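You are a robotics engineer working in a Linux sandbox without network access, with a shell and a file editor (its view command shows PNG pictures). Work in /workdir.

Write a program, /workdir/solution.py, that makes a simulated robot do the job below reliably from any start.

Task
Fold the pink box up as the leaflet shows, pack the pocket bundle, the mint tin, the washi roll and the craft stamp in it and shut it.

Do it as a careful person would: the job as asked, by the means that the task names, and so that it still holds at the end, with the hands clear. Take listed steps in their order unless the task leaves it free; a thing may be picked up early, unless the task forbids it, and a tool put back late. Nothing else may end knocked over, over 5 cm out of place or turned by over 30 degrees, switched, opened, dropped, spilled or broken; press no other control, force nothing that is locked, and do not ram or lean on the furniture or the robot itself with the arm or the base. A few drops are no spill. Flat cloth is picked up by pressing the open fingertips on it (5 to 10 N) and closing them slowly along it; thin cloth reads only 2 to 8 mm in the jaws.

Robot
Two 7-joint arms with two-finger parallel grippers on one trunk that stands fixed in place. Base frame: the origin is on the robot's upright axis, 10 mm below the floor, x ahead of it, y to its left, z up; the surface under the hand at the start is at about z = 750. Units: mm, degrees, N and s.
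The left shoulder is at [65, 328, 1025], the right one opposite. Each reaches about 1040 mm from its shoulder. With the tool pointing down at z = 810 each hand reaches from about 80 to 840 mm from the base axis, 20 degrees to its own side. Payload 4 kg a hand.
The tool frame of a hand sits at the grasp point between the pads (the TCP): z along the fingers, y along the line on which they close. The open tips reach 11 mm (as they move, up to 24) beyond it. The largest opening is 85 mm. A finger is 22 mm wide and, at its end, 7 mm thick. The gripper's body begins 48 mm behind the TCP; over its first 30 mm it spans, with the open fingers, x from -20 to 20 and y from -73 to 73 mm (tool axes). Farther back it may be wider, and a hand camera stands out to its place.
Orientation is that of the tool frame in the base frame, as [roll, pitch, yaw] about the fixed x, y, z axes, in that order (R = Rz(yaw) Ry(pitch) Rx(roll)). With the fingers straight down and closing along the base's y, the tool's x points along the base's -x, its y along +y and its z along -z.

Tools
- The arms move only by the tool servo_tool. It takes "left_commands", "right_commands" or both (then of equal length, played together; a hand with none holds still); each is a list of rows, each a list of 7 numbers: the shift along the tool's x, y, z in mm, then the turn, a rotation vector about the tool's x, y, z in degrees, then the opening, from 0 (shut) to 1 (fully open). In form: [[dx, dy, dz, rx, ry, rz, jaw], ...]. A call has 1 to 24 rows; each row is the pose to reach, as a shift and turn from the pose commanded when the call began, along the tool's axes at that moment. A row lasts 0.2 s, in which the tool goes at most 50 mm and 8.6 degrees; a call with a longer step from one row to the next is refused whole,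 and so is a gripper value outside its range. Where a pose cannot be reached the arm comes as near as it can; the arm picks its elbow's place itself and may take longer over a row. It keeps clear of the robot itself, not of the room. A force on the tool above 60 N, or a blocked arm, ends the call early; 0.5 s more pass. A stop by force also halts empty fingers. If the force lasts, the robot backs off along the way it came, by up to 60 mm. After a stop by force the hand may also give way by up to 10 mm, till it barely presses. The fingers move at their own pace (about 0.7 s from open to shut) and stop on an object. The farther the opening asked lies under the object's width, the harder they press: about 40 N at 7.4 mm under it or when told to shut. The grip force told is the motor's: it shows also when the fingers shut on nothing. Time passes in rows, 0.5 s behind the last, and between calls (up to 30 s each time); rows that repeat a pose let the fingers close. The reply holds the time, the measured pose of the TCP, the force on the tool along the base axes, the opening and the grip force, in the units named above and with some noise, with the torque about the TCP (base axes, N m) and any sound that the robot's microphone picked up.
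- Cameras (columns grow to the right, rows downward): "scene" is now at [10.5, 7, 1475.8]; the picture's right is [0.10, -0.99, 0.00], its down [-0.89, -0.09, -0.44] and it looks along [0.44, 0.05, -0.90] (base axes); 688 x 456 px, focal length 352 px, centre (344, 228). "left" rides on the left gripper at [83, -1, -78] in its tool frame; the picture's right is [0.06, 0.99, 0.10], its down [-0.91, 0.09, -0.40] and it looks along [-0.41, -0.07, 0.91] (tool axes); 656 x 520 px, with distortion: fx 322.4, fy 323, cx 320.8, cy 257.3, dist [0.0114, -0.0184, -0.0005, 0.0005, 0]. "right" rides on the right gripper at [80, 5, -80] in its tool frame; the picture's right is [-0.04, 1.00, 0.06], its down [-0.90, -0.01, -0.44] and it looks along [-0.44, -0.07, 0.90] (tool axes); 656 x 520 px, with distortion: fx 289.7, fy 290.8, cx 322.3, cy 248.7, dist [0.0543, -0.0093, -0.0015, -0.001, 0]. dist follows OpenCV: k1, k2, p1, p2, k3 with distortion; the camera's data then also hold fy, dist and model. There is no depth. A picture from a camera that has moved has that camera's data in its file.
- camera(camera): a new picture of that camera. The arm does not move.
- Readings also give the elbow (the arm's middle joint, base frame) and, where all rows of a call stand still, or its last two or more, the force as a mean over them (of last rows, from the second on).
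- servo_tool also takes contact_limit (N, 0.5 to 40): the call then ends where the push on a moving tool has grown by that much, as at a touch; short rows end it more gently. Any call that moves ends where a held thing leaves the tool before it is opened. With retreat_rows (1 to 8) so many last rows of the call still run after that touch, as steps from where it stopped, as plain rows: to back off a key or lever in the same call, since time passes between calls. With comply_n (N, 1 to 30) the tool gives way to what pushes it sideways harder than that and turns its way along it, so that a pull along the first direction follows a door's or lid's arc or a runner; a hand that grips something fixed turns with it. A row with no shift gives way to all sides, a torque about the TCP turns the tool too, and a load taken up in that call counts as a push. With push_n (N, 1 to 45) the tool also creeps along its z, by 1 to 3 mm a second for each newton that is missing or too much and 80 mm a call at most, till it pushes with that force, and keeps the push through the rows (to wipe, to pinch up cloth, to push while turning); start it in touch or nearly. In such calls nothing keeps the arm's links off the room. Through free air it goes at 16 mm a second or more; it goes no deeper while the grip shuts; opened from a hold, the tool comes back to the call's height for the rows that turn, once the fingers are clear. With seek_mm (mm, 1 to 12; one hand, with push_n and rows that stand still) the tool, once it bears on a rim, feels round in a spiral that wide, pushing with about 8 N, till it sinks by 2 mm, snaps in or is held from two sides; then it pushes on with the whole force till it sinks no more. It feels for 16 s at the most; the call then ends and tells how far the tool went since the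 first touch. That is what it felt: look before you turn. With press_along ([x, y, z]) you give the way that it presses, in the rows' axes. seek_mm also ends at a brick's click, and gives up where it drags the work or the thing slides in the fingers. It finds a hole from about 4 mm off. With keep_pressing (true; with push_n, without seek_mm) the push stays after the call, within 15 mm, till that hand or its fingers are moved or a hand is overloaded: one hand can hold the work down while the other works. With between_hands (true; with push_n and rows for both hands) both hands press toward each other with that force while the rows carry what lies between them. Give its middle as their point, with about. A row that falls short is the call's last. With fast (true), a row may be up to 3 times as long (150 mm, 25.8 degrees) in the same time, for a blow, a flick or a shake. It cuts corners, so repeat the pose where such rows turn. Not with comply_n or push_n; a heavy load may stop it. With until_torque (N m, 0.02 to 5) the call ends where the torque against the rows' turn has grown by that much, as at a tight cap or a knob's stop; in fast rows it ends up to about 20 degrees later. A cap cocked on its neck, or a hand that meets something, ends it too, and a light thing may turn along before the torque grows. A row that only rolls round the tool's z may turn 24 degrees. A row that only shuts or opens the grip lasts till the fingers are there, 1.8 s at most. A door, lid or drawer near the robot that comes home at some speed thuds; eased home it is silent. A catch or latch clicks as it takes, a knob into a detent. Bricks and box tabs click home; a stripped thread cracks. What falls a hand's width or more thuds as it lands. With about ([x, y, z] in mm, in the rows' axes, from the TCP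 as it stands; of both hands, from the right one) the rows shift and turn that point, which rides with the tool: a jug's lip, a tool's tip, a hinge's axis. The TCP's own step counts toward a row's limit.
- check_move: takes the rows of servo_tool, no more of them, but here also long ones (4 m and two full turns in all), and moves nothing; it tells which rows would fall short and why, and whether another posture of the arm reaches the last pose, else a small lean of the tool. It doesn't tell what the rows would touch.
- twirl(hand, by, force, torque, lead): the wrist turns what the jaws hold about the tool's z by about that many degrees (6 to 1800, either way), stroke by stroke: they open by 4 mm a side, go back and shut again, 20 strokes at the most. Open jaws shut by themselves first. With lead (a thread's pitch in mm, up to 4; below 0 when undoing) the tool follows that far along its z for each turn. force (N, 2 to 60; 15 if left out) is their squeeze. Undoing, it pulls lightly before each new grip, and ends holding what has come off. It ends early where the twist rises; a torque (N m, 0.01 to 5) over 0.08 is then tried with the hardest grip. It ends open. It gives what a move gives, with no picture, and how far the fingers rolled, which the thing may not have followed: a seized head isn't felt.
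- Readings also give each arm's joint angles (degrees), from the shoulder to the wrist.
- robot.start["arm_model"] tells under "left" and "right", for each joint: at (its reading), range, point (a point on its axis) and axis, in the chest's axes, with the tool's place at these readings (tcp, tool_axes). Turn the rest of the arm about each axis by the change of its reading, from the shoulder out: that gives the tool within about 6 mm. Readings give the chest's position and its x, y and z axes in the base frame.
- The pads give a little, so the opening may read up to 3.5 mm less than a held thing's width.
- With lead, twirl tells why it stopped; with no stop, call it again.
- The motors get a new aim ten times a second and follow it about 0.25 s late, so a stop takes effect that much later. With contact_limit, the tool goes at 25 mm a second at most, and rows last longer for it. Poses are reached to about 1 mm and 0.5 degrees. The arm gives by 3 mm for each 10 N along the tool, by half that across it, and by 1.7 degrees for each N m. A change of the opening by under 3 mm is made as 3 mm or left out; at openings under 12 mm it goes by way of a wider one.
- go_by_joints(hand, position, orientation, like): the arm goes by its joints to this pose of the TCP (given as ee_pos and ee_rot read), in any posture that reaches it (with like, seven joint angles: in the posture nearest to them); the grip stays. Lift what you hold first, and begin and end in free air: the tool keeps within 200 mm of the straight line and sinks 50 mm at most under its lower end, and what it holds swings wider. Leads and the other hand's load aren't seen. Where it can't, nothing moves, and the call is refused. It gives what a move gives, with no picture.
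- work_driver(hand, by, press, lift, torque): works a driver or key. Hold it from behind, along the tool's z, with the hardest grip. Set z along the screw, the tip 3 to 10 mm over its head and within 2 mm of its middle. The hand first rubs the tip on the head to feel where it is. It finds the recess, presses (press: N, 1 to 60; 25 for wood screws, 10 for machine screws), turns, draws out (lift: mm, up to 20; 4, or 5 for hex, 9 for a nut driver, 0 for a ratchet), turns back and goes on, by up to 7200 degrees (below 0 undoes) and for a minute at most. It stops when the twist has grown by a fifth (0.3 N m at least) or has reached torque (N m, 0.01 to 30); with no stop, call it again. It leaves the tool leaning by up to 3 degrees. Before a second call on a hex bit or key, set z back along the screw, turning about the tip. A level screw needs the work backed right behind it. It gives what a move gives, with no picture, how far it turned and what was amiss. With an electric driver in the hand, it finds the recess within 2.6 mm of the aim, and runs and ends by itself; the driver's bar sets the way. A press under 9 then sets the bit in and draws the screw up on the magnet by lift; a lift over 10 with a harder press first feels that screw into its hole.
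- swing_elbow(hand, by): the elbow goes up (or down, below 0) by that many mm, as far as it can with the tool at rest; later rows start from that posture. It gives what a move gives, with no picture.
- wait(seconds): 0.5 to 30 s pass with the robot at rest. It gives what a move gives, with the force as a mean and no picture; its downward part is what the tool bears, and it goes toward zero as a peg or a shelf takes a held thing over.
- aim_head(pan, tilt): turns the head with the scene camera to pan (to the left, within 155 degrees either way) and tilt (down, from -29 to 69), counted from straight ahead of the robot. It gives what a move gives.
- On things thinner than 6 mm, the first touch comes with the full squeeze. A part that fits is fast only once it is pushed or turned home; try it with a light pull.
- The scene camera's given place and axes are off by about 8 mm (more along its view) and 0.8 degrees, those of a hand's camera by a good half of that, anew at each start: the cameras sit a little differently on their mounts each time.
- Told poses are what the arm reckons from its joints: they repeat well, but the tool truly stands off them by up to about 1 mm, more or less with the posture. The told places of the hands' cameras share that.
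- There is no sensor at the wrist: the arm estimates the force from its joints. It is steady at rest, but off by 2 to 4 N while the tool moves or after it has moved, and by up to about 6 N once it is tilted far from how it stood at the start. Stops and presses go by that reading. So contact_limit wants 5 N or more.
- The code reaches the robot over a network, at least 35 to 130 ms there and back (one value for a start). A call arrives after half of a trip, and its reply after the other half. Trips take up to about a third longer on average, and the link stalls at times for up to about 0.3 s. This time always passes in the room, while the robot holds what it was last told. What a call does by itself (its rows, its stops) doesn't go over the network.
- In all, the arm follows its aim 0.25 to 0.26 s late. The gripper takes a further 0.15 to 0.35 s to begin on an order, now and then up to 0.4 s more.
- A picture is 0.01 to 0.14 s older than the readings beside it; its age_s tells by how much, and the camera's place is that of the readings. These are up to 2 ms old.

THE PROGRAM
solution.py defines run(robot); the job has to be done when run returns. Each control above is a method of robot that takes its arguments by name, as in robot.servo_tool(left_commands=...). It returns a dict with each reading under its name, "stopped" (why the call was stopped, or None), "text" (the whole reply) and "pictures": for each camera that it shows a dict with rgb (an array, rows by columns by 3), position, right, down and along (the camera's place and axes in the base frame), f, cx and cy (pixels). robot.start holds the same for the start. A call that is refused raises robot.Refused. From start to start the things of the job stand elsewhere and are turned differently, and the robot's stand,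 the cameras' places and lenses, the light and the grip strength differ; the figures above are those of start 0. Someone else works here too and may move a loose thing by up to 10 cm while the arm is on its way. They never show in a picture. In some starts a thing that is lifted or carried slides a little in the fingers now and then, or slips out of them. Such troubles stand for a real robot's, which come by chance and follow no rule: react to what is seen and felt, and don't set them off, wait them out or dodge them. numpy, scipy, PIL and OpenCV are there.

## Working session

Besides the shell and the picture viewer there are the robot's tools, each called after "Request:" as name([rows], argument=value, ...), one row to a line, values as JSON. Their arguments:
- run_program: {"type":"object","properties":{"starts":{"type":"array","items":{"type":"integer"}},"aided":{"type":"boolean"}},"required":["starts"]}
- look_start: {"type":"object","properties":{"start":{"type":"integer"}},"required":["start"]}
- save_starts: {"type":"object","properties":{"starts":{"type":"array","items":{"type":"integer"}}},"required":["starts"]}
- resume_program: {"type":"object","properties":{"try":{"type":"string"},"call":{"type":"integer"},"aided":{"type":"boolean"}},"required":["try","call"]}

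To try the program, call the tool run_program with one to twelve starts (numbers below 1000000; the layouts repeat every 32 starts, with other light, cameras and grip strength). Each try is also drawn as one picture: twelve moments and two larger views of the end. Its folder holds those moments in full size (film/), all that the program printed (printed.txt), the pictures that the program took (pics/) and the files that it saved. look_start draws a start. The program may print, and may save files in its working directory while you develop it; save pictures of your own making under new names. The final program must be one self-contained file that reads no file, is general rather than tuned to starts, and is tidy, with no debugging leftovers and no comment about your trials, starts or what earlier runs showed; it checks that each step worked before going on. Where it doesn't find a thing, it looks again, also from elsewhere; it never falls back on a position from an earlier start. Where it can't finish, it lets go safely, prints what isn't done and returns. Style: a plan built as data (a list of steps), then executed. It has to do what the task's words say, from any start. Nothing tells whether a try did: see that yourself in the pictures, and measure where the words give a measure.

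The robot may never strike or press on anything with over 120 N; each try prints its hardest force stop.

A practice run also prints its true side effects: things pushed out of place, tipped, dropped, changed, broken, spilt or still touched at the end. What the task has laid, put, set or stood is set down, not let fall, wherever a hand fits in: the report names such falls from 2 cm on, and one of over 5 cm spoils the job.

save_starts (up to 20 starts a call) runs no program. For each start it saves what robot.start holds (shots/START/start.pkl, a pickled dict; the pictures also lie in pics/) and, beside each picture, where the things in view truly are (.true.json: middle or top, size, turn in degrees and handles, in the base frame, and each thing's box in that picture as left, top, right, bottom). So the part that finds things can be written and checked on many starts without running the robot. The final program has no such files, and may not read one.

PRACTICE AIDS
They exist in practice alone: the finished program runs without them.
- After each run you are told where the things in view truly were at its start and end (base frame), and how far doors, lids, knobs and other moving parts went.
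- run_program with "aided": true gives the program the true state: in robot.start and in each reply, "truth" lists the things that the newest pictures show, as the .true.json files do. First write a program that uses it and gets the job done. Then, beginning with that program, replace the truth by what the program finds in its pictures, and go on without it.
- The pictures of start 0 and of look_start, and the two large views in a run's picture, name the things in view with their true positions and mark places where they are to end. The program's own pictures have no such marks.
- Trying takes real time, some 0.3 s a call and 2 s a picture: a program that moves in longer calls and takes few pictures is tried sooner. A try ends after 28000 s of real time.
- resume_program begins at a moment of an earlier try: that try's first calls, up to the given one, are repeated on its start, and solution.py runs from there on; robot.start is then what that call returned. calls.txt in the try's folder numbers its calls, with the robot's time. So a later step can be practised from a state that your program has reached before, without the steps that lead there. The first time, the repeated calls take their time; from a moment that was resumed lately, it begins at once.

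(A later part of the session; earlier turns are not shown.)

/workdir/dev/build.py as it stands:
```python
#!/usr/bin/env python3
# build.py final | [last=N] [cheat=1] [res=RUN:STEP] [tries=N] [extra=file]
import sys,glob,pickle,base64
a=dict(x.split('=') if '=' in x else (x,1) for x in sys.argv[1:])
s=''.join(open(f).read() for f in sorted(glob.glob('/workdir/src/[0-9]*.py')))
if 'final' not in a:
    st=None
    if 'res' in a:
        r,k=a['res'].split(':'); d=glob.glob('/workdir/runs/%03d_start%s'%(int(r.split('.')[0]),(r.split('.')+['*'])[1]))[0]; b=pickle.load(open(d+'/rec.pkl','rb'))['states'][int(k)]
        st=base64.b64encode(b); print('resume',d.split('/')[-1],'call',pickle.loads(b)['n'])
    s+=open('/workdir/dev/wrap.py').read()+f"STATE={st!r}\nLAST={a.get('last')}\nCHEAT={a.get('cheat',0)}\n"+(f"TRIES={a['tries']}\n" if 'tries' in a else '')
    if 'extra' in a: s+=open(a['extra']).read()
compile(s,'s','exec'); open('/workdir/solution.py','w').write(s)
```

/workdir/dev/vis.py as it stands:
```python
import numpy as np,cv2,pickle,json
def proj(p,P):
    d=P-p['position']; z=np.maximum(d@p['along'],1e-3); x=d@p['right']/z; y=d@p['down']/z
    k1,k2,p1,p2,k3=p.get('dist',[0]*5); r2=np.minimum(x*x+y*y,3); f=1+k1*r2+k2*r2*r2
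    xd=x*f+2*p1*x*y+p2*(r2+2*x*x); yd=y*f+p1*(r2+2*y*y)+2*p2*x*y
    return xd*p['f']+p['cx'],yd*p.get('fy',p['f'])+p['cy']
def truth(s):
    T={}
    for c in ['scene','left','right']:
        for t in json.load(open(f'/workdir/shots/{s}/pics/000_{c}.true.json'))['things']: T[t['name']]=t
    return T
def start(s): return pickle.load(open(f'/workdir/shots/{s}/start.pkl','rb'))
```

```bash
cd /workdir && cat src/6_fold.py; cat dev/wrap.py; cat dev/tum.py
```

```text
# ---------------------------------------------------------------- folding

def lift_edge(job, hand, hinge, out, length, axes, force, lift, top):
    """Starts a flat panel: a fingertip pushes on its cut toward the hinge and rubs it upward."""
    arms = job.arms

    def at(reach, height=0.0):
        return hinge + out * (reach + FINGER) + height * Z

    arms.hop(hand, at(length + 6, 4), axes, 70)
    arms.go(hand, at(length + 5, -0.5), Way(at(length), force=-2 * Z), stride=4)
    felt = length
    for _ in range(4):
        arms.go(hand, Way(at(felt), force=-force * out - 2 * Z), stride=4)
        guess, felt = felt, (arms.tip(hand) - hinge) @ out - FINGER
        if guess - felt < 1.2:
            break
    if abs(felt - length) > 7:
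        raise Failed("the card's edge isn't felt")
    ways = []
    for angle in span(0, top, 150 / length):
        along, normal = out * cos(angle) + Z * sin(angle), Z * cos(angle) - out * sin(angle)
        ways.append(Way(at(felt - length) + length * along, force=lift * min(1, angle / 14) * normal - force * along))
    arms.go(hand, *ways)
    arms.go(hand, at(length * cos(top) + 3, length * sin(top) + 5), at(length + 6, length * sin(top)), stride=12)


def fold_over(job, hand, hinge, out, length, axes, now, top, hold):
    """Pushes a started panel from outside over to the top angle, and lets it spring back."""
    arms = job.arms

    def at(angle):
        if angle <= 90:
            reach, height = length * cos(angle), max(1.5, length * sin(angle) - 13)
        else:
            reach, height = (length - 13) * cos(angle), 1.5 + (length - 13) * sin(angle) - 1.5 * cos(angle)
        return hinge + out * (reach + 1.5 * sin(angle) + FINGER) + height * Z

    first = np.clip(now - 25, 15, 60)
    arms.hop(hand, at(first) + 7 * out + 0.5 * Z, axes, 70)
    arms.go(hand, *[Way(at(angle), force=-4 * out) for angle in span(first, 90, 7.5)],
            *[Way(at(angle), force=5.6 * (Z * cos(angle) - out * sin(angle))) for angle in span(90, top, 10)[1:]])
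    arms.wait(hold)
    arms.go(hand, *[at(angle) for angle in span(top, 55, 20)])


Crease = namedtuple('Crease', 'least first hold force lift')
CREASES = {
    'side': Crease(84, 148, 10, 19, 4.5),
    'wing': Crease(91, 162, 4, 18, 4.7),
    'flap': Crease(64, 124, 2, 17, 5.3),      # stays springy: its rub keeps the lid shut
}


def crease(job, name, hand, y=0, lean=0):
    """Folds a side, a wing or the flap till it rests at its angle."""
    panel, want = PANELS[name], CREASES[name.split()[-1]]
    hinge, out = panel.hinge * (1, 1, 0) + y * Y, panel.out
    axes = down(90 * out[1], 0, lean)
    top = None
    for attempt in range(7):
        job.arms.hop(hand, hinge + 25 * out + 90 * Z, axes)
        angle, = job.look(name)
        job.check_pin()
        if angle >= want.least:
            return
        if angle < 16:
            lift_edge(job, hand, hinge, out, panel.length, axes, want.force + min(attempt, 2) * 2, want.lift, 48)
            job.expect({name: 25})
        else:
            top = want.first if top is None else min(176, top + min(15, (want.least + 4 - angle) / 0.65))
            fold_over(job, hand, hinge, out, panel.length, axes, angle, top, want.hold)
            job.expect({name: 0.58 * top, **{ear: -15 for ear, p in PANELS.items() if p.parent == name}})
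    raise Failed(f"the {name} doesn't stay up")


def fold_side(job, side):
    sign = SIDES[side]
    holder = 'left' if side == 'far' else 'right'
    job.pin(holder, -25 * sign, 35 * sign, down(0, -5 * sign, 20 * sign), 34, (8 * sign, 0))
    crease(job, side + ' side', OTHER[holder], -5 * sign)


def fold_ear(job, side, end):
    """Swings an ear in round its upright hinge, far enough to rest square.

    The hand leans away from the hinge, so that it pushes low on the ear and leaves the side standing.
    """
    arms, name = job.arms, f'{side} {end} ear'
    sx, sy = SIDES[side], 1 if end == 'front' else -1
    hand = 'left' if end == 'front' else 'right'
    job.pin(OTHER[hand], 0, -40 * sy, down(0, 0, -20 * sy), 32)

    def along(angle):
        return vec(-sx * sin(angle), sy * cos(angle), 0)

    def at(angle, force=3.0):
        radius = np.interp(angle, (-45, -15, 0, 45, 90, 125, 146), (66, 52, 48, 41, 37, 42, 50))
        outside = along(angle - 90)
        nose = vec(81.5 * sx, 73.5 * sy, 8) + radius * along(angle) + (1.5 + FINGER * abs(cos(angle - 35))) * outside
        return Way(nose + 8 * along(35), force=-force * outside)

    axes = down(35 * sx * sy, *(31 * along(35) + 4 * along(-55))[:2])
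    for top in (162, 169, 175, None):
        arms.hop(hand, (40 * sx - 20, 120 * sy, 90))
        angle, = job.look(name)
        job.check_pin()
        if angle > 85:
            return
        if top:
            first = np.clip(angle - 33, -50, 35)
            arms.hop(hand, at(first).tip, axes, 75)
            arms.go(hand, *map(at, span(first, top, 10)))
            arms.wait(3)
            arms.go(hand, *[at(angle, 0) for angle in span(top, 65, 20)])
            job.expect({name: 90})
    raise Failed(f"the {name} doesn't stay in")


def raise_front_wall(job):
    """Starts the inner wall, stands the front wall up by pushing on it, and creases the wall's top."""
    arms, axes = job.arms, down(-90)
    job.pin('right', 0, -45, down(0, 0, -22), 36, (0, 5))
    for attempt in range(4):
        arms.hop('left', (12, 190, 110), axes)
        started, = job.look('inner wall')
        job.check_pin()
        if started > 11:
            break
        lift_edge(job, 'left', vec(12, 128.6, 0), Y, 50.8, axes, 17 + attempt * 2, 4.5, 54)
    else:
        raise Failed("the inner wall doesn't come off the table")

    def at(angle):
        radius = np.interp(angle, (0, 10, 30, 60), (101, 97, 87, 84))
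        leaning = down(-90, 0, np.interp(angle, (0, 20, 50, 90), (0, 20, 20, 0)))
        corner = vec(12, 76.5 + radius * cos(angle) + 1.5 * sin(angle), 1 + radius * sin(angle))
        return Way(corner - FINGER * leaning[:, 0], leaning, force=-np.interp(angle, (0, 40), (4, 2)) * Y)

    arms.hop('left', (12, 196, 2), axes)
    arms.go('left', at(0)._replace(stride=4), *map(at, [*range(3, 20, 3), 22, 26, *range(30, 91, 5)]))
    arms.go('left', *[Way((0, y + FINGER, z), force=(0, -inward, -downward), rows=4) for y, z, inward, downward in (
        (70, 72, 5, 2), (65, 63, 7, 6), (62, 57, 5, 14), (61, 52, 4, 25))], stride=3)
    arms.press('left', (0, -5, -36), 5)
    arms.go('left', (0, 73, 57), (0, 77, 70), (0, 86, 90), stride=6)
    arms.hop('left', (0, 170, 120), axes)
    job.expect({'front wall': 54, 'wall top': 45, 'inner wall': 27})
    if job.look('front wall', 'wall top')[0] < 35:
        raise Failed("the front wall doesn't stay up")


def roll_wall_over(job):
    """The left jaws roll the inner wall down over the ears and hold it, and the right hand presses its tabs home."""
    arms = job.arms
    job.pin('right', 0, -45, down(0, 0, -22), 36)

    def inner_finger_at(y, z, gap, lean, rows=4):
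        axes = down(0, 0, lean)
        return Way(vec(42, y, z) - axes[:, 1] * gap / 2, axes, gap, rows=rows)

    first = inner_finger_at(128, 63, 43, 50)
    arms.hop('left', first.tip, first.axes, 125, first.gap)
    arms.go('left', *[inner_finger_at(y, z, 43, lean, 2) for y, z, lean in (
        (108, 65, 50), (95, 72, 50), (76, 76, 50), (52.5, 76, 50), (45, 67.5, 35), (39.5, 56, 18), (38, 43, 0))],
        stride=6)
    for pose in ((41, 35, 39, 0), (45, 27, 35.5, -4), (49, 20, 32, -8), (54, 15, 28, -8), (59, 13, 24, -8),
                 (64, 13, 19.5, -8), (68.3, 13, 15.5, -8), (70, 13, 9, -2.5)):
        arms.go('left', inner_finger_at(*pose))
        if arms.force('left')[2] > 30 or arms.gap('left') > 46:
            raise Failed('the inner wall jams')
    job.pinned = None
    arms.hop('right', (-52, 73, 64), down(-90, -15, -8))
    arms.go('right', Way((-52, 73, 54), force=-20 * Z), stride=3)
    arms.press('right', -36 * Z, 3)
    arms.wait(8)
    arms.go('left', inner_finger_at(60, 15, 28, 0))
    job.stand_by('right', -130)
    arms.go('left', inner_finger_at(44, 18, 60, 0))
    arms.hop('left', (0, 140, 110), down(-90))
    job.expect({'front wall': 90, 'wall top': 85, 'inner wall': 95, 'near front ear': 90, 'far front ear': 90})
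    if job.look('front wall')[0] < 82:
        raise Failed("the tabs haven't caught")
    job.fix('front wall', 'wall top', 'inner wall', 'near front ear', 'far front ear', 'near side', 'far side')


def slide_tray(job, side):
    """Takes the front wall between the left fingers and draws the lid into both hands' reach."""
    arms, box = job.arms, job.box
    for _ in range(5):
        job.survey()
        goal, good = work_place(job, side, -200, 120, 20, 138, 200)
        if good:
            return
        grip = vec(0, 73, 27)
        job.hover('left', grip + 70 * Z, down(), 30)
        arms.go('left', Way(grip, stride=25), Way(grip, gap=8.5, rows=6))
        arms.go('left', Way(box.from_base(goal.to_base(grip)), down(goal.yaw - box.yaw), rows=4), stride=10)
        arms.go('left', Way(gap=30, rows=4))
        job.believe(Box(goal.origin, goal.yaw, box.angles))
    raise Failed("the box doesn't follow the fingers")


def fold_wing(job, side):
    sign = SIDES[side]
    holder = 'left' if side == 'far' else 'right'
    job.pin(holder, -27 * sign, -205 + 25 * sign, down(0, -4 - 4 * sign, 23 * sign), 26, (7 * sign, 0))
    crease(job, side + ' wing', OTHER[holder], -5, 10 if side == 'near' else 0)


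def fold_flap(job):
    job.pin('left', 0, -175, down(0, 0, 25), 26, (0, -7))
    crease(job, 'flap', 'right')


LID_LOOKOUT = (-20, -300, 170)


def on_lid(x, along, inward, wall, lid):
    """The point so far along the lid and inside it, with the back wall and the lid folded by these angles."""
    slope = wall + lid
    return PANELS['back wall'].hinge + vec(x, -49.1 * cos(wall) - along * cos(slope) + inward * sin(slope),
                                           49.1 * sin(wall) + along * sin(slope) + inward * cos(slope))


def behind_lid(wall, lid, force=1.2, backing=1):
    """A right fingertip against the lid's outside. As the lid comes over, the other one stands behind the wall."""
    slope = wall + lid
    yaw, lean, gap, along = (np.interp(slope, (30, 70, 100, 125, 145, 180), values) for values in (
        (-90, -90, 0, 0, 0, 0), (48, 43, 43, 43, 43, 8), (0, 0, 0, 76, 76, 76), (108, 108, 95, 72, 70.4, 77.4)))
    axes = down(yaw, 0, -lean)
    normal = vec(0, sin(slope), cos(slope))
    finger = on_lid(0, along, -1.5 - abs(normal @ axes) @ (FINGER, 3.5, 0), wall, lid)
    return Way(finger + axes[:, 1] * (gap / 2 + 3.5), axes, gap, force * normal + backing * min(1, lid / 40) * Y)


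def raise_back_wall(job):
    """Lifts the lid by a wing, then pushes it from below till the back wall is creased."""
    arms = job.arms
    job.pin('left', 0, 15, down(90, 0, 18), 22)
    sign = -1 if job.box.origin[0] > 450 else 1

    def at_wing(wall, x=77, gap=0, rows=1):
        return Way(on_lid(sign * x, 58, 20, wall, 0), down(-90, 0, wall - 42), gap, rows=rows)

    for _ in range(5):
        arms.hop('right', LID_LOOKOUT)
        wall, = job.look('back wall')
        job.check_pin()
        if wall > 36:
            return
        if wall < 14:
            arms.go('right', Way(on_lid(sign * 85, 110, 70, wall, 0), down(-90, 0, wall - 42), 50),
                    at_wing(wall, 85, 50, 4), at_wing(wall, 81, 20, 3), at_wing(wall, rows=6))
            arms.go('right', *map(at_wing, span(wall, 52, 4)))
            arms.wait(3)
            arms.go('right', *map(at_wing, span(52, 22, 7)), at_wing(22, 82, 50, 5),
                    Way(on_lid(sign * 82, 70, 70, 22, 0), stride=20))
            job.expect({'back wall': 21})
        else:
            arms.go('right', Way((0, -295, 50), down(-90, 0, -45)), behind_lid(14, 0, 0)._replace(stride=15))
            arms.go('right', *[behind_lid(angle, 0) for angle in span(14, 90, 5)],
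                    *[behind_lid(90, angle) for angle in (5, 10, 15)])
            arms.wait(8)
            arms.go('right', *[behind_lid(angle, 0, 0) for angle in span(90, 30, 8)], (0, -290, 90))
            job.expect({'back wall': 43})
            job.box.angles['lid'] = 3
    raise Failed("the back wall doesn't stay up")


def swing_lid_in(job):
    """The right hand swings the lid over while the left stops the box and then guides the flap inside."""
    arms, axes = job.arms, down(90, 0, 17)
    corner = FINGER * axes[:, 0]

    def on_flap(lid, flap):
        return Way(on_lid(0, 144.8 + 19 * cos(flap), 19 * sin(flap), 90, lid) + corner, force=-4 * Y)

    job.pinned = None
    arms.hop('right', LID_LOOKOUT, height=210)
    arms.hop('left', vec(0, 90, 100) + corner, axes)
    job.look('back wall', 'lid')
    arms.go('left', vec(0, 90, 100) + corner, vec(0, 90, 42) + corner, Way(vec(0, 78, 42) + corner, stride=5))
    arms.go('right', Way((0, -295, 60), down(-90, 0, -45)), behind_lid(22, 0, 0)._replace(stride=20))
    arms.go('right', *[behind_lid(angle, 0) for angle in span(22, 90, 5)],
            *[behind_lid(90, angle, 2) for angle in span(0, 58, 2.5)])
    job.expect({'back wall': 52, 'lid': 45})
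    arms.go('left', (0, 102, 42), (0, 102, 110))
    for flap in (114, 120, 126):
        arms.go_both([on_flap(58, 58), on_flap(58, flap)._replace(stride=4)], [behind_lid(90, 58, 3, 2)])
        angles = span(58, 78, 2)
        arms.go_both([on_flap(angle, flap) for angle in angles], [behind_lid(90, angle, 3, 3) for angle in angles])
        if arms.force('right')[2] < 12:
            arms.go('left', (0, 105, 66), (0, 105, 85))
            arms.go('right', *[behind_lid(90, angle, 5) for angle in span(78, 88, 2)])
            return
        arms.go_both([on_flap(58, flap)._replace(rows=6)], [behind_lid(90, angle) for angle in span(78, 58, 4)])
    raise Failed("the flap doesn't go in")


def lid_print(job):
    return Map(job.view('right'), job.box.to_base((0, -5, RIM)), 52, 1).pink


def shut_lid(job):
    """Holds the lid flush with the front wall till its creases have set, and sees that its print stays put."""
    arms, flush = job.arms, vec(0, 68, RIM)
    swing_lid_in(job)
    for attempt in range(3):
        arms.hop('left', flush + 16 * Z, down(90, 0, 4), 85)
        arms.go('left', Way(flush, force=-14 * Z), stride=3)
        if arms.tip('left')[2] > RIM + 4:
            raise Failed("the lid doesn't go down")
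        if attempt == 0:
            arms.go('right', behind_lid(90, 78, 0, -8))
        arms.hop('right', (-50, -150, 115))
        arms.wait(30 if attempt else 15)
        held = lid_print(job)
        arms.go('left', Way(flush + 8 * Z, stride=2), (0, 150, 120))
        arms.wait(10)
        likeness = cv2.matchTemplate(lid_print(job), held[12:-12, 12:-12], cv2.TM_CCOEFF_NORMED)
        if likeness[10:15, 10:15].max() > likeness.max() - 0.05:
            views = [job.view(camera) for camera in MOUNT_SLACK]
            if support(views, fit_box(views, job.box.folded({'back wall': 88, 'lid': 92, 'flap': 88}))) > 0.85:
                return
            break
    raise Failed("the lid doesn't stay shut")



# ======== dev wrapper
import pickle,base64,traceback,time
_log=open('log.txt','w')
def print(*a): _log.write(' '.join(str(x) for x in a)+'\n'); _log.flush()
TN=lambda n:n.replace('pink box ','').replace('left','far').replace('right','near').replace('lid ','')
def fmt(v,d=0): return '['+','.join(f'{x:.{d}f}' for x in v)+']'
class Proxy:
    def __init__(s,r):
        s.r=r; s.n=0; s.Refused=r.Refused; s.start=r.start; s.T={}; s.age={}; s.clock=0; s.job=None; s.old={}; s.note(r.start)
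    def note(s,x):
        t=x.get('truth') or []; t=t['things'] if isinstance(t,dict) else t
        for k in t: s.T[TN(k['name'])]=k; s.age[TN(k['name'])]=s.n
        s.clock=x.get('clock',s.clock)
    def box(s):
        T=s.T
        if 'pink box' not in T: return None
        A=[(0,0)];B=[T['pink box']['centre'][:2]]
        for k in ('far side','near side','front wall','back wall'):
            if k in T and s.age[k]>=s.age['pink box']: A.append(PANELS[k].hinge[:2]);B.append(T[k]['pivot'][:2])
        yaw=T['pink box']['yaw']%360-180; c=(np.array(B)-np.array(A)@turn(yaw*Z)[:2,:2].T).mean(0)
        return Box((*c,(T['pink box']['foot_top_z'][0]+T['pink box']['centre'][2]-1.5)/2),yaw,{k:v['now'] for k,v in T.items() if 'now' in v})
    def __getattr__(s,k):
        f=getattr(s.r,k)
        def g(**a):
            s.n+=1; x=f(**a); s.note(x)
            ex=' | '.join(l for l in x['text'].split('\n') if l and not l.startswith(('clock','stops so far','left_','right_','chest','head pan','left joints allow','right joints allow','hardest press')))
            if k!='camera' and ex and 'as much as was asked' not in ex: print(f'  #{s.n} NOTE',ex.replace('the commanded pose is now the measured one','')[:170])
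            if k in('servo_tool','wait') and s.job:
                A=s.job.arms; old=A.reading; A.reading=x
                an={''.join(w[0] for w in k.split()):v['now'] for k,v in s.T.items() if 'now' in v and k!='far wing'}
                if 'far wing' in s.T: an['Fw']=s.T['far wing']['now']
                ch={k:v for k,v in an.items() if abs(v-s.old.get(k,0))>1.9}; s.old.update(ch)
                t=s.box(); bx=''
                if t is not None:
                    d=vec(*s.job.box.from_base(t.origin)[:2],t.yaw-s.job.box.yaw); q=vec(*t.origin[:2],t.yaw)
                    if norm(q-s.old.get('box',0))>1.4: s.old['box']=q; bx='box'+fmt(d,1)
                for k2 in KINDS:
                    if k2 in s.T:
                        q=vec(*s.T[k2]['centre'])
                        if norm(q-s.old.get(k2,q))>1.9 or k2 not in s.old: s.old[k2]=q; bx+=f" {k2.split()[1]}{fmt(s.job.box.from_base(q))}{s.T[k2]['yaw']-s.job.box.yaw:.0f}"+(f"/tilt{s.T[k2]['tilt']:.0f}" if s.T[k2].get('tilt') else '')
                print(f'    .{s.n}',*[f"{h[0]}{fmt(A.tip(h),1)} F{fmt(A.force(h))}"+(f" g{A.gap(h):.1f}/{x[h+'_finger_force']:.0f}" if A.gap(h)>1 else '') for h in HANDS if h+'_commands' in a],*[f'{k}={v:.0f}' for k,v in ch.items()],bx); A.reading=old
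            return x
        return g
REC=[]
_view=Job.view
def view(s,c):
    v=_view(s,c); v.n=s.robot.n
    REC.append(dict(kind='view',n=v.n,cam=c,pic={k:x for k,x in v.picture.items() if k!='rgb'},balls=v.balls,mount=s.mounts[c].copy(),T=dict(s.robot.T),box=vars(s.box.folded({})),table=s.table and tuple(s.table),unpacked=list(s.unpacked))); return v
Job.view=view
def cmp(s,panels=()):
    t=s.robot.box(); b=s.box; o=f"#{s.robot.n} t={s.robot.clock:.0f} {fmt(b.origin)}{b.yaw:.1f}"
    if s.views: a=agreement(s.views,b); o+=f" s{a.sum()/(len(a)+1e-9):.2f}"
    if t is None: return o+' '+' '.join(f"{k}={b.angles[k]:.0f}" for k in panels)
    return o+f" e{fmt([*(b.origin-t.origin),b.yaw-t.yaw],1)} "+' '.join(f"{k}={b.angles[k]:.0f}/{t.angles[k]:.0f}" for k in PANELS if k in panels or (abs(b.angles[k]-t.angles[k])>7 and s.robot.age.get(k,0)>s.robot.n-3))
_look=Job.look
def look(s,*p,**k):
    r=dict(kind='look',panels=p,before=vars(s.box.folded({})),loose=list(s.loose),mounts={c:m.copy() for c,m in s.mounts.items()}); REC.append(r)
    try: x=_look(s,*p,**k)
    finally:
        t=s.robot.box(); r.update(views=[v.n for v in s.views],true=t and vars(t),after=vars(s.box.folded({})),fresh=[k for k,n in s.robot.age.items() if n>s.robot.n-len(s.views)]); print('  look',cmp(s,p))
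    if t and CHEAT:
        if norm((t.origin-s.box.origin)[:2])>(4 if s.mounts['left'].any() else 35): s.box.origin[:2]=t.origin[:2]; s.box.yaw=t.yaw; print('  CHEAT pose')
        for n in p:
            if abs(t.angles[n]-s.box.angles[n])>6 and n in r['fresh']: s.box.angles[n]=t.angles[n]; print('  CHEAT',n)
        x=[s.box.angles[n] for n in p]
    return x
Job.look=look
_see=see_things
def see_things(view,box,table,place):
    f=_see(view,box,table,place); REC[-1]['place']=place; T=REC[-1]['T']
    print(f'  thing #{view.n} at',fmt(box.from_base(place)[:2]),*[f"{n.split()[1]} {t.support:.2f}"+(fmt((t.centre-T[n]['centre'])[:2]) if n in T else '@'+fmt(box.from_base(t.centre)[:2])) for n,t in f.items()]); return f
_still=still_there
def still_there(view,kind,thing):
    x=_still(view,kind,thing); REC[-1]['still2']=tuple(thing)
    if not x: print('not there:',view.n)
    return x
_tum=see_tumbled
def see_tumbled(views,box,kind,place,others):
    t0=time.time(); t=_tum(views,box,kind,place,others); n=[k for k in KINDS if KINDS[k] is kind][0]; T=REC[-1]['T'].get(n)
    REC.append(dict(kind='tumbled',views=[v.n for v in views],name=n,place=place,others=[tuple(o) for o in others],box=vars(box.folded({})),T=REC[-1]['T']))
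    if t is None: print(f'3D #{views[-1].n} {n.split()[1]} none'); return t
    print(f'3D #{views[-1].n} {n.split()[1]} s{t.support:.0f}',fmt(box.from_base(t.centre)),f'tilt{np.degrees(np.arccos(min(1,abs(t.axes[2,2])))):.0f}'+(f"/{T.get('tilt')} e{fmt(t.centre-T['centre'])}" if T else ''),f'{time.time()-t0:.0f}s'); return t
_cg=choose_grip
def choose_grip(job,name,thing):
    g=_cg(job,name,thing); print(f'  grip cost {g.cost:.0f} w{g.width:.0f} gap{g.way.gap:.0f} pitch{g.pitch} fits{int(g.fits)}',fmt(g.way.tip),'y',fmt(g.way.axes[:,1],2)); return g
_mt=cv2.matchTemplate
def _mt2(a,b,m):
    x=_mt(a,b,m)
    if m==cv2.TM_CCOEFF_NORMED: print('  lid print',round(float(x[10:15,10:15].max()),2),round(float(x.max()),2),cv2.minMaxLoc(x)[3])
    return x
cv2.matchTemplate=_mt2
def run(robot):
    P=Proxy(robot); first=0
    if STATE:
        st=pickle.loads(base64.b64decode(STATE)); first=st['step']; P.n=st['n']; P.start={**st['reading'],'arm_model':st['model']}
    job=P.job=Job(P)
    if STATE:
        job.believe(Box(**st['box'])); job.arms.aim=st['aim']; vars(job).update(st['job']); job.table=st['table'] and Table(*st['table'])
        job.views=[job.view('scene')]; job.things={k:Solid(*v) for k,v in st.get('things',{}).items()}
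    ST={}
    def wrap(i,f):
        def g(job,*a):
            ST.setdefault(i,pickle.dumps(dict(step=i,things={k:tuple(v) for k,v in job.things.items()},n=P.n,reading={k:v for k,v in job.arms.reading.items() if k not in('pictures','truth')},model=job.arms.model,box=vars(job.box),aim=job.arms.aim,table=job.table and (*job.table[:2],job.table[2][::5].astype('f4')),job={k:v for k,v in vars(job).items() if k not in('robot','box','arms','views','table','things')})))
            print(f'== {i} {f.__name__}',*a,cmp(job)); f(job,*a)
        return g
    try: carry_out(job,[(t,wrap(i,f),*a) for i,(t,f,*a) in enumerate(PLAN)][first:LAST])
    except Exception: print('CRASH',traceback.format_exc())
    print('== end',cmp(job,PANELS))
    pickle.dump(dict(rec=REC,states=ST),open('rec.pkl','wb'))
exec(open('/workdir/dev/load.py').read())
# tum.py RUN... : see_tumbled on all recorded orbits
def cases(*rs):
    for r in runs(*rs):
        R=recs(r); V={x['n']:x for x in R if x['kind']=='view'}
        for x in R:
            if x['kind']=='tumbled': yield r,x,[getview(r,V[n]) for n in x['views']]
def show(views,solids,c,scale=1.0,half=130):
    ims=[]
    for v in views:
        im=v.picture['rgb'][...,::-1].copy()
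        for s,col in zip(solids,[(0,255,0)]+[(255,0,0)]*9):
            for p in v.project(upper_edges(s)[0])[::2]: cv2.circle(im,tuple(int(round(q)) for q in p),1,col,-1)
        u,w=np.clip(v.project(c),half,np.array(im.shape[1::-1])-half).astype(int)
        ims.append(cv2.resize(im[w-half:w+half,u-half:u+half],None,fx=scale,fy=scale))
    return ims
if __name__=='__main__' and sys.argv[0].endswith('tum.py'):
    for r,x,views in cases(*sys.argv[1:]):
        b=Box(**x['box']); t0=time.time(); t=see_tumbled(views,b,KINDS[x['name']],x['place'],[Solid(*o) for o in x['others']]); T=x['T'].get(x['name'])
        if t is None: print(r,x['views'][-1],x['name'],'none'); continue
        print(r,x['views'][-1],x['name'].split()[1],f's{t.support:.0f}',b.from_base(t.centre).round(),f'tilt{np.degrees(np.arccos(min(1,abs(t.axes[2,2])))):.0f}/{T and T["tilt"]}',T and (t.centre-T['centre']).round(),'d',T and round(abs(x['place']-T['centre'])[:2].max()),f'{time.time()-t0:.0f}s',flush=True)
```

```bash
cd /workdir && cat dev/roll.py dev/L dev/load.py dev/ed.py; python3 dev/build.py && tail -5 solution.py
```

```text
import sys,glob,re
for r in sys.argv[1:]:
  for d in sorted(glob.glob('/workdir/runs/%03d_start*'%int(r)),key=lambda d:int(d.split('start')[-1])):
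    try: L=open(d+'/log.txt').read()
    except: continue
    m=re.search(r'== 11 (.*?)== 12 (.*?)(== 13|== end)',L,re.S)
    if not m: continue
    a,b=m.group(1),m.group(2)
    pr=[l for l in a.split('\n') if re.search(r' l\[.*F\[-?\d+,-?\d+,(2[5-9]|[34]\d)\]',l)]
    yz=[re.search(r'l\[[^,]*,([^,]*),([^\]]*)\]',l).groups() for l in pr]
    wt=[(re.search(r'wt=(\d+)',l) or [0,'.'])[1] for l in pr]; iw=[(re.search(r'iw=(\d+)',l) or [0,'.'])[1] for l in pr]
    end=re.findall(r'wall top=(\d+/\d+)',a)[-1:]
    first=b.split('== 12')[0]
    g=re.findall(r' g([\d.]+)/(\d+)',first)[2:]
    print(d.split('/')[-1].replace('_start','.'),'z',yz[0][1],yz[-1][1],'y',yz[0][0],yz[-1][0],'wt',','.join(wt),'iw',iw[0],iw[-1],*end,'stops',first.count('held thing'),'tries',b.count('== 12')+1,'g',' '.join(f'{float(x):.0f}' for x,f in g[:6]))
#!/bin/bash
# L run[.start] [from-step [to-step]] : detail ; L -s run[.start]... : summary ; L -f run : failures and notes only
dirs(){ r=${1%%.*}; s='*'; [[ $1 == *.* ]] && s=${1##*.}; ls -dv /workdir/runs/$(printf %03d $r)_start$s; }
if [ "$1" = -s ]; then shift; for r in "$@"; do for d in $(dirs $r); do echo "--- ${d##*/}"; grep -v '^    \.\|^done' $d/log.txt | sed 's/^\(== [0-9][^#]*\)#.*/\1/' | cut -c1-170; done; done
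elif [ "$1" = -f ]; then shift; for r in "$@"; do for d in $(dirs $r); do echo "--- ${d##*/}"; awk '/^== [0-9]/{k=$2;next} /^    \.|^done|^  look|^== end|^  thing|heard: click/{next} {print k": "$0}' $d/log.txt | cut -c1-150; done; done
else d=$(dirs $1); awk -v a=${2:-0} -v b=${3:-${2:-99}} '/^== [0-9]/{k=$2} k>=a&&k<=b' $d/log.txt | cut -c1-170; fi
import glob,sys,time,pickle,json,os
for f in sorted(glob.glob('/workdir/src/[0-9]*.py')): exec(compile(open(f).read(),f,'exec'))
sys.path.insert(0,'/workdir/dev')
from vis import truth,start
np.set_printoptions(precision=1,suppress=True,linewidth=170)
_S=start(3)
class Stub: pass
def arms_of(reading,box=None,model=None):
    r=Stub(); r.start={'arm_model':model or _S['arm_model'],**reading}; return Arms(r,box or Box())
def draw(view,box,scale=2,reach=2):
    im=cv2.resize(view.picture['rgb'][...,::-1].copy(),None,fx=scale,fy=scale,interpolation=cv2.INTER_CUBIC)
    m=match_rims(view,box,reach)
    if m is None: return im
    A,T=stacked_frames(box); px=view.project(np.einsum('nij,nj->ni',A[m.panel],m.point)+T[m.panel])
    for p,s in zip(px,m.strength): cv2.circle(im,tuple(int(round(x)) for x in (p+.5)*scale-.5),1,(0,255,0) if s>.6 else (255,0,0),-1)
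    return im
def runs(*rs): return [f"{int(d.split('/')[-1][:3])}.{d.split('start')[-1]}" for r in rs for d in sorted(glob.glob('/workdir/runs/%03d_start%s'%(int(str(r).split('.')[0]),(str(r).split('.')+['*'])[1])),key=lambda d:int(d.split('start')[-1]))]
def rundir(r): r=runs(r)[0].split('.'); return f'/workdir/runs/{int(r[0]):03d}_start{r[1]}'
def recs(r):
    R=pickle.load(open(rundir(r)+'/rec.pkl','rb'))['rec']; F=sorted(glob.glob(rundir(r)+'/pics/*.png'),key=lambda f:int(f.split('/')[-1].split('_')[0])); V=[x for x in R if x['kind']=='view']
    assert len(F)>=len(V),(len(F),len(V))
    for x,f in zip(V,F[-len(V):]): assert x['cam'] in f; x['file']=f
    return R
def getview(r,x,mount=None):
    rgb=cv2.imread(x['file'])[...,::-1]
    v=View(x['cam'],{**x['pic'],'rgb':rgb},x['balls'],x['mount'] if mount is None else mount); v.n=x['n']; v.rec=x; return v
def vrecs(r): return {x['n']:x for x in recs(r) if x['kind']=='view'}
def sheet(ims,cols,f='/workdir/v/a.png'):
    H=max(i.shape[0] for i in ims);W=max(i.shape[1] for i in ims); M=np.zeros((-(-len(ims)//cols)*H,cols*W,3),'u1')
    for k,i in enumerate(ims): M[k//cols*H:k//cols*H+i.shape[0],k%cols*W:k%cols*W+i.shape[1]]=i
    cv2.imwrite(f,M)
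def edge_res(V,box,D):
    A,T=stacked_frames(box)
    for m in match_all(V,box,3):
        px=m.view.project(np.einsum('nij,nj->ni',A[m.panel],m.point)+T[m.panel]); r=((m.pixel-px)*m.across).sum(1)/((m.slack-.5)/.6)
        for k,p,x,s in zip(m.panel,m.point,r,m.strength):
            i=np.argmin(norm((RIM_POINT-p)[:,:2])+99*(RIM_PANEL!=k)); o=RIM_OUT[i]
            if s>.6: D.setdefault((list(PANELS)[k].replace('near ','').replace('far ',''),round(float(o[0]*np.sign(p[0])),2)+0,round(float(o[1]),2)+0),[]).append(x)
    return D
import re,glob
def _f(k): return glob.glob(f'/workdir/src/{k}_*.py')[0] if isinstance(k,int) else '/workdir/'+k
def rep(k,a,b,n=1):
    s=open(_f(k)).read(); assert s.count(a)>=1 and (n==0 or s.count(a)==n),(s.count(a),a); open(_f(k),'w').write(s.replace(a,b))
def fn(k,name,new):
    "replace a def (top level or method) by new text"
    s=open(_f(k)).read(); m=re.search(r'^( *)(def|class) '+name+r'\b',s,re.M); assert m,name; ind=len(m.group(1))
    e=re.compile(r'\n+(?= {0,%d}[^ \n])|\n*\Z'%ind).search(s,m.end())
    open(_f(k),'w').write(s[:m.start()]+(new.strip('\n')+s[e.start():] if new else s[e.end():]))
    print('== end',cmp(job,PANELS))
    pickle.dump(dict(rec=REC,states=ST),open('rec.pkl','wb'))
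STATE=None
LAST=None
CHEAT=0
```

Request:
run_program(starts=[130,132,133,134,135,136,138,143,144,145,146,147], aided=true)

```text
start 130: the program ran to its end; ended at 897 s after 453 calls; force stops 0; side effects: none; picture: runs/071_start130/film.png
truly, at the start (base frame, mm): pink box middle [463.0, -190.0, 740.0], turned 171.0 degrees; pocket bundle middle [404.0, 48.0, 747.0], turned -103.0 degrees; pink box inside top [463.0, -192.0, 742.0], turned 171.0 degrees; mint tin middle [572.0, 114.0, 749.0], turned 20.0 degrees; washi roll middle [404.0, 153.0, 748.0], turned -8.0 degrees; craft stamp middle [566.0, 209.0, 749.0], turned 55.0 degrees; pink box back wall middle [446.0, -290.0, 740.0], turned to -0.0 degrees (shut 90.0, open 0.0); pink box left back ear middle [551.0, -306.0, 740.0], turned to 0.0 degrees (shut 90.0, open 0.0); pink box left side middle [568.0, -207.0, 740.0], turned to -0.0 degrees (shut 90.0, open 0.0); pink box right back ear middle [342.0, -272.0, 740.0], turned to 0.0 degrees (shut 90.0, open 0.0); pink box lid middle [431.0, -385.0, 740.0], turned to 0.0 degrees (shut 90.0, open 0.0); pink box right side middle [358.0, -173.0, 740.0], turned to -0.0 degrees (shut 90.0, open 0.0); pink box left lid wing middle [525.0, -403.0, 740.0], turned to 0.0 degrees (shut 90.0, open 0.0); pink box front wall middle [479.0, -90.0, 740.0], turned to -0.0 degrees (shut 90.0, open 0.0); pink box left front ear middle [584.0, -106.0, 740.0], turned to -0.0 degrees (shut 90.0, open 0.0); pink box right lid wing middle [336.0, -372.0, 740.0], turned to 0.0 degrees (shut 90.0, open 0.0)
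truly, at the end (base frame, mm): pink box wall top middle [450.0, -19.0, 789.0], turned to 90.5 degrees (shut 90.0, open 0.0); pink box front wall middle [450.0, -16.0, 765.0], turned to 89.4 degrees (shut 90.0, open 0.0); pink box lid flap middle [451.0, -27.0, 770.0], turned to 87.4 degrees (shut 90.0, open 0.0); pink box inner wall middle [450.0, -23.0, 765.0], turned to 88.7 degrees (shut 90.0, open 0.0); pink box back wall middle [457.0, -170.0, 765.0], turned to 87.4 degrees (shut 90.0, open 0.0); pink box left back ear middle [511.0, -163.0, 765.0], turned to 89.4 degrees (shut 90.0, open 0.0); pink box lid middle [454.0, -100.0, 790.0], turned to 92.1 degrees (shut 90.0, open 0.0); pink box right lid wing middle [377.0, -100.0, 771.0], turned to 90.2 degrees (shut 90.0, open 0.0); pink box right side middle [372.0, -96.0, 765.0], turned to 89.7 degrees (shut 90.0, open 0.0); pink box left lid wing middle [529.0, -93.0, 771.0], turned to 96.0 degrees (shut 90.0, open 0.0); pink box left side middle [535.0, -89.0, 765.0], turned to 89.7 degrees (shut 90.0, open 0.0); leaflet middle [863.0, -176.0, 871.0], turned -93.0 degrees
truly, parts that move: pink box back wall turns from 90 (shut) to 0 (open) degrees: -0 at the start, -0.1 to 90.5 on the way, 87.4 at the end; pink box left back ear turns from 90 (shut) to 0 (open) degrees: 0 at the start, -19.9 to 158.1 on the way, 89.4 at the end; pink box left side turns from 90 (shut) to 0 (open) degrees: -0 at the start, -0 to 143.3 on the way, 89.7 at the end; pink box right back ear turns from 90 (shut) to 0 (open) degrees: 0 at the start, -22.4 to 157.9 on the way, 89.9 at the end; pink box lid turns from 90 (shut) to 0 (open) degrees: 0 at the start, -0.2 to 92.1 on the way, 92.1 at the end; pink box right side turns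 from 90 (shut) to 0 (open) degrees: -0 at the start, -0 to 144.2 on the way, 89.7 at the end; pink box left lid wing turns from 90 (shut) to 0 (open) degrees: 0 at the start, 0 to 165.7 on the way, 96 at the end; pink box front wall turns from 90 (shut) to 0 (open) degrees: -0 at the start, -0.1 to 93.1 on the way, 89.4 at the end

start 132: the program ran to its end; ended at 856 s after 439 calls; force stops 0; side effects: none; picture: runs/071_start132/film.png
truly, at the start (base frame, mm): pink box middle [409.0, -300.0, 744.0], turned -175.0 degrees; pocket bundle middle [401.0, 188.0, 752.0], turned 155.0 degrees; pink box inside top [409.0, -302.0, 746.0], turned -175.0 degrees; mint tin middle [502.0, 111.0, 752.0], turned -41.0 degrees; washi roll middle [522.0, 12.0, 752.0], turned -4.0 degrees; craft stamp middle [355.0, 14.0, 753.0], turned 156.0 degrees; pink box left side middle [515.0, -292.0, 744.0], turned to -0.0 degrees (shut 90.0, open 0.0); pink box left back ear middle [522.0, -392.0, 744.0], turned to 0.0 degrees (shut 90.0, open 0.0); pink box left front ear middle [506.0, -190.0, 744.0], turned to -0.0 degrees (shut 90.0, open 0.0); pink box back wall middle [417.0, -401.0, 744.0], turned to -0.0 degrees (shut 90.0, open 0.0); pink box left lid wing middle [520.0, -492.0, 744.0], turned to 0.0 degrees (shut 90.0, open 0.0); pink box front wall middle [401.0, -199.0, 744.0], turned to -0.0 degrees (shut 90.0, open 0.0); leaflet middle [752.0, -154.0, 875.0], turned -92.0 degrees; pink box lid middle [424.0, -497.0, 744.0], turned to 0.0 degrees (shut 90.0, open 0.0); pink box wall top middle [399.0, -171.0, 744.0], turned to -0.0 degrees (shut 90.0, open 0.0); pink box inner wall middle [396.0, -144.0, 744.0], turned to 0.0 degrees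 (shut 90.0, open 0.0)
truly, at the end (base frame, mm): pink box middle [415.0, -153.0, 744.0], turned -177.0 degrees; pink box inside top [415.0, -154.0, 746.0], turned -177.0 degrees; pink box wall top middle [411.0, -79.0, 793.0], turned to 90.9 degrees (shut 90.0, open 0.0); pink box front wall middle [411.0, -76.0, 769.0], turned to 89.4 degrees (shut 90.0, open 0.0); pink box inner wall middle [411.0, -83.0, 769.0], turned to 88.3 degrees (shut 90.0, open 0.0); pink box lid flap middle [411.0, -87.0, 772.0], turned to 86.6 degrees (shut 90.0, open 0.0); pink box back wall middle [419.0, -230.0, 769.0], turned to 87.5 degrees (shut 90.0, open 0.0); pink box left back ear middle [473.0, -223.0, 769.0], turned to 89.5 degrees (shut 90.0, open 0.0); pink box lid middle [415.0, -160.0, 793.0], turned to 93.0 degrees (shut 90.0, open 0.0); pink box right lid wing middle [341.0, -161.0, 774.0], turned to 97.8 degrees (shut 90.0, open 0.0); pink box right side middle [333.0, -157.0, 769.0], turned to 89.7 degrees (shut 90.0, open 0.0); pink box left lid wing middle [492.0, -153.0, 774.0], turned to 89.6 degrees (shut 90.0, open 0.0); pink box left side middle [496.0, -148.0, 769.0], turned to 89.7 degrees (shut 90.0, open 0.0); leaflet middle [752.0, -154.0, 875.0], turned -92.0 degrees
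truly, parts that move: pink box left side turns from 90 (shut) to 0 (open) degrees: -0 at the start, -0 to 143.6 on the way, 89.7 at the end; pink box left back ear turns from 90 (shut) to 0 (open) degrees: 0 at the start, -20.9 to 159.6 on the way, 89.5 at the end; pink box left front ear turns from 90 (shut) to 0 (open) degrees: -0 at the start, -20.9 to 159.3 on the way, 89.6 at the end; pink box back wall turns from 90 (shut) to 0 (open) degrees: -0 at the start, -0.1 to 90.5 on the way, 87.5 at the end; pink box left lid wing turns from 90 (shut) to 0 (open) degrees: 0 at the start, 0 to 166.1 on the way, 89.6 at the end; pink box front wall turns from 90 (shut) to 0 (open) degrees: -0 at the start, -0 to 93.2 on the way, 89.4 at the end; pink box lid turns from 90 (shut) to 0 (open) degrees: 0 at the start, 0 to 93.3 on the way, 93 at the end; pink box wall top turns from 90 (shut) to 0 (open) degrees: -0 at the start, -0.1 to 94.2 on the way, 90.9 at the end

start 133: the program ran to its end; ended at 855 s after 434 calls; force stops 0; side effects: none; picture: runs/071_start133/film.png
truly, at the start (base frame, mm): pink box middle [615.0, -256.0, 733.0], turned -145.0 degrees; pocket bundle middle [473.0, 251.0, 741.0], turned -123.0 degrees; pink box inside top [616.0, -257.0, 735.0], turned -145.0 degrees; mint tin middle [600.0, 157.0, 741.0], turned 5.0 degrees; washi roll middle [621.0, 269.0, 741.0], turned 7.0 degrees; craft stamp middle [513.0, 135.0, 742.0], turned 91.0 degrees; pink box wall top middle [540.0, -151.0, 733.0], turned to -0.0 degrees (shut 90.0, open 0.0); pink box front wall middle [556.0, -173.0, 733.0], turned to -0.0 degrees (shut 90.0, open 0.0); pink box inner wall middle [524.0, -128.0, 733.0], turned to 0.0 degrees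 (shut 90.0, open 0.0); pink box right front ear middle [469.0, -234.0, 733.0], turned to -0.0 degrees (shut 90.0, open 0.0); pink box left front ear middle [642.0, -111.0, 733.0], turned to -0.0 degrees (shut 90.0, open 0.0); pink box right side middle [528.0, -317.0, 733.0], turned to -0.0 degrees (shut 90.0, open 0.0); pink box left side middle [701.0, -194.0, 733.0], turned to -0.0 degrees (shut 90.0, open 0.0); pink box back wall middle [673.0, -338.0, 733.0], turned to -0.0 degrees (shut 90.0, open 0.0); pink box right back ear middle [587.0, -399.0, 733.0], turned to 0.0 degrees (shut 90.0, open 0.0); pink box left back ear middle [760.0, -276.0, 733.0], turned to 0.0 degrees (shut 90.0, open 0.0)
truly, at the end (base frame, mm): pink box inside top [528.0, -15.0, 735.0], turned -174.0 degrees; pink box wall top middle [520.0, 60.0, 782.0], turned to 90.6 degrees (shut 90.0, open 0.0); pink box front wall middle [519.0, 63.0, 758.0], turned to 89.4 degrees (shut 90.0, open 0.0); pink box lid flap middle [520.0, 52.0, 761.0], turned to 86.7 degrees (shut 90.0, open 0.0); pink box inner wall middle [520.0, 56.0, 758.0], turned to 88.6 degrees (shut 90.0, open 0.0); pink box back wall middle [536.0, -90.0, 758.0], turned to 87.5 degrees (shut 90.0, open 0.0); pink box left back ear middle [589.0, -80.0, 758.0], turned to 89.4 degrees (shut 90.0, open 0.0); pink box lid middle [528.0, -20.0, 782.0], turned to 92.9 degrees (shut 90.0, open 0.0); pink box right lid wing middle [452.0, -25.0, 763.0], turned to 90.3 degrees (shut 90.0, open 0.0); pink box right side middle [446.0, -22.0, 758.0], turned to 89.7 degrees (shut 90.0, open 0.0); pink box left lid wing middle [602.0, -9.0, 763.0], turned to 97.8 degrees (shut 90.0, open 0.0); pink box left side middle [609.0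, -4.0, 758.0], turned to 89.7 degrees (shut 90.0, open 0.0); leaflet middle [904.0, -118.0, 864.0], turned -81.0 degrees
truly, parts that move: pink box wall top turns from 90 (shut) to 0 (open) degrees: -0 at the start, -0 to 94 on the way, 90.6 at the end; pink box front wall turns from 90 (shut) to 0 (open) degrees: -0 at the start, -0.1 to 92.9 on the way, 89.4 at the end; pink box inner wall turns from 90 (shut) to 0 (open) degrees: 0 at the start, 0 to 124.6 on the way, 88.6 at the end; pink box right front ear turns from 90 (shut) to 0 (open) degrees: -0 at the start, -24.6 to 159 on the way, 89.6 at the end; pink box left front ear turns from 90 (shut) to 0 (open) degrees: -0 at the start, -18.1 to 157.3 on the way, 89.6 at the end; pink box right side turns from 90 (shut) to 0 (open) degrees: -0 at the start, -0 to 145 on the way, 89.7 at the end; pink box left side turns from 90 (shut) to 0 (open) degrees: -0 at the start, -0 to 142.6 on the way, 89.7 at the end; pink box back wall turns from 90 (shut) to 0 (open) degrees: -0 at the start, -0.1 to 90.5 on the way, 87.5 at the end

start 134: the program ran to its end; ended at 1020 s after 501 calls; force stops 0; side effects: none; picture: runs/071_start134/film.png
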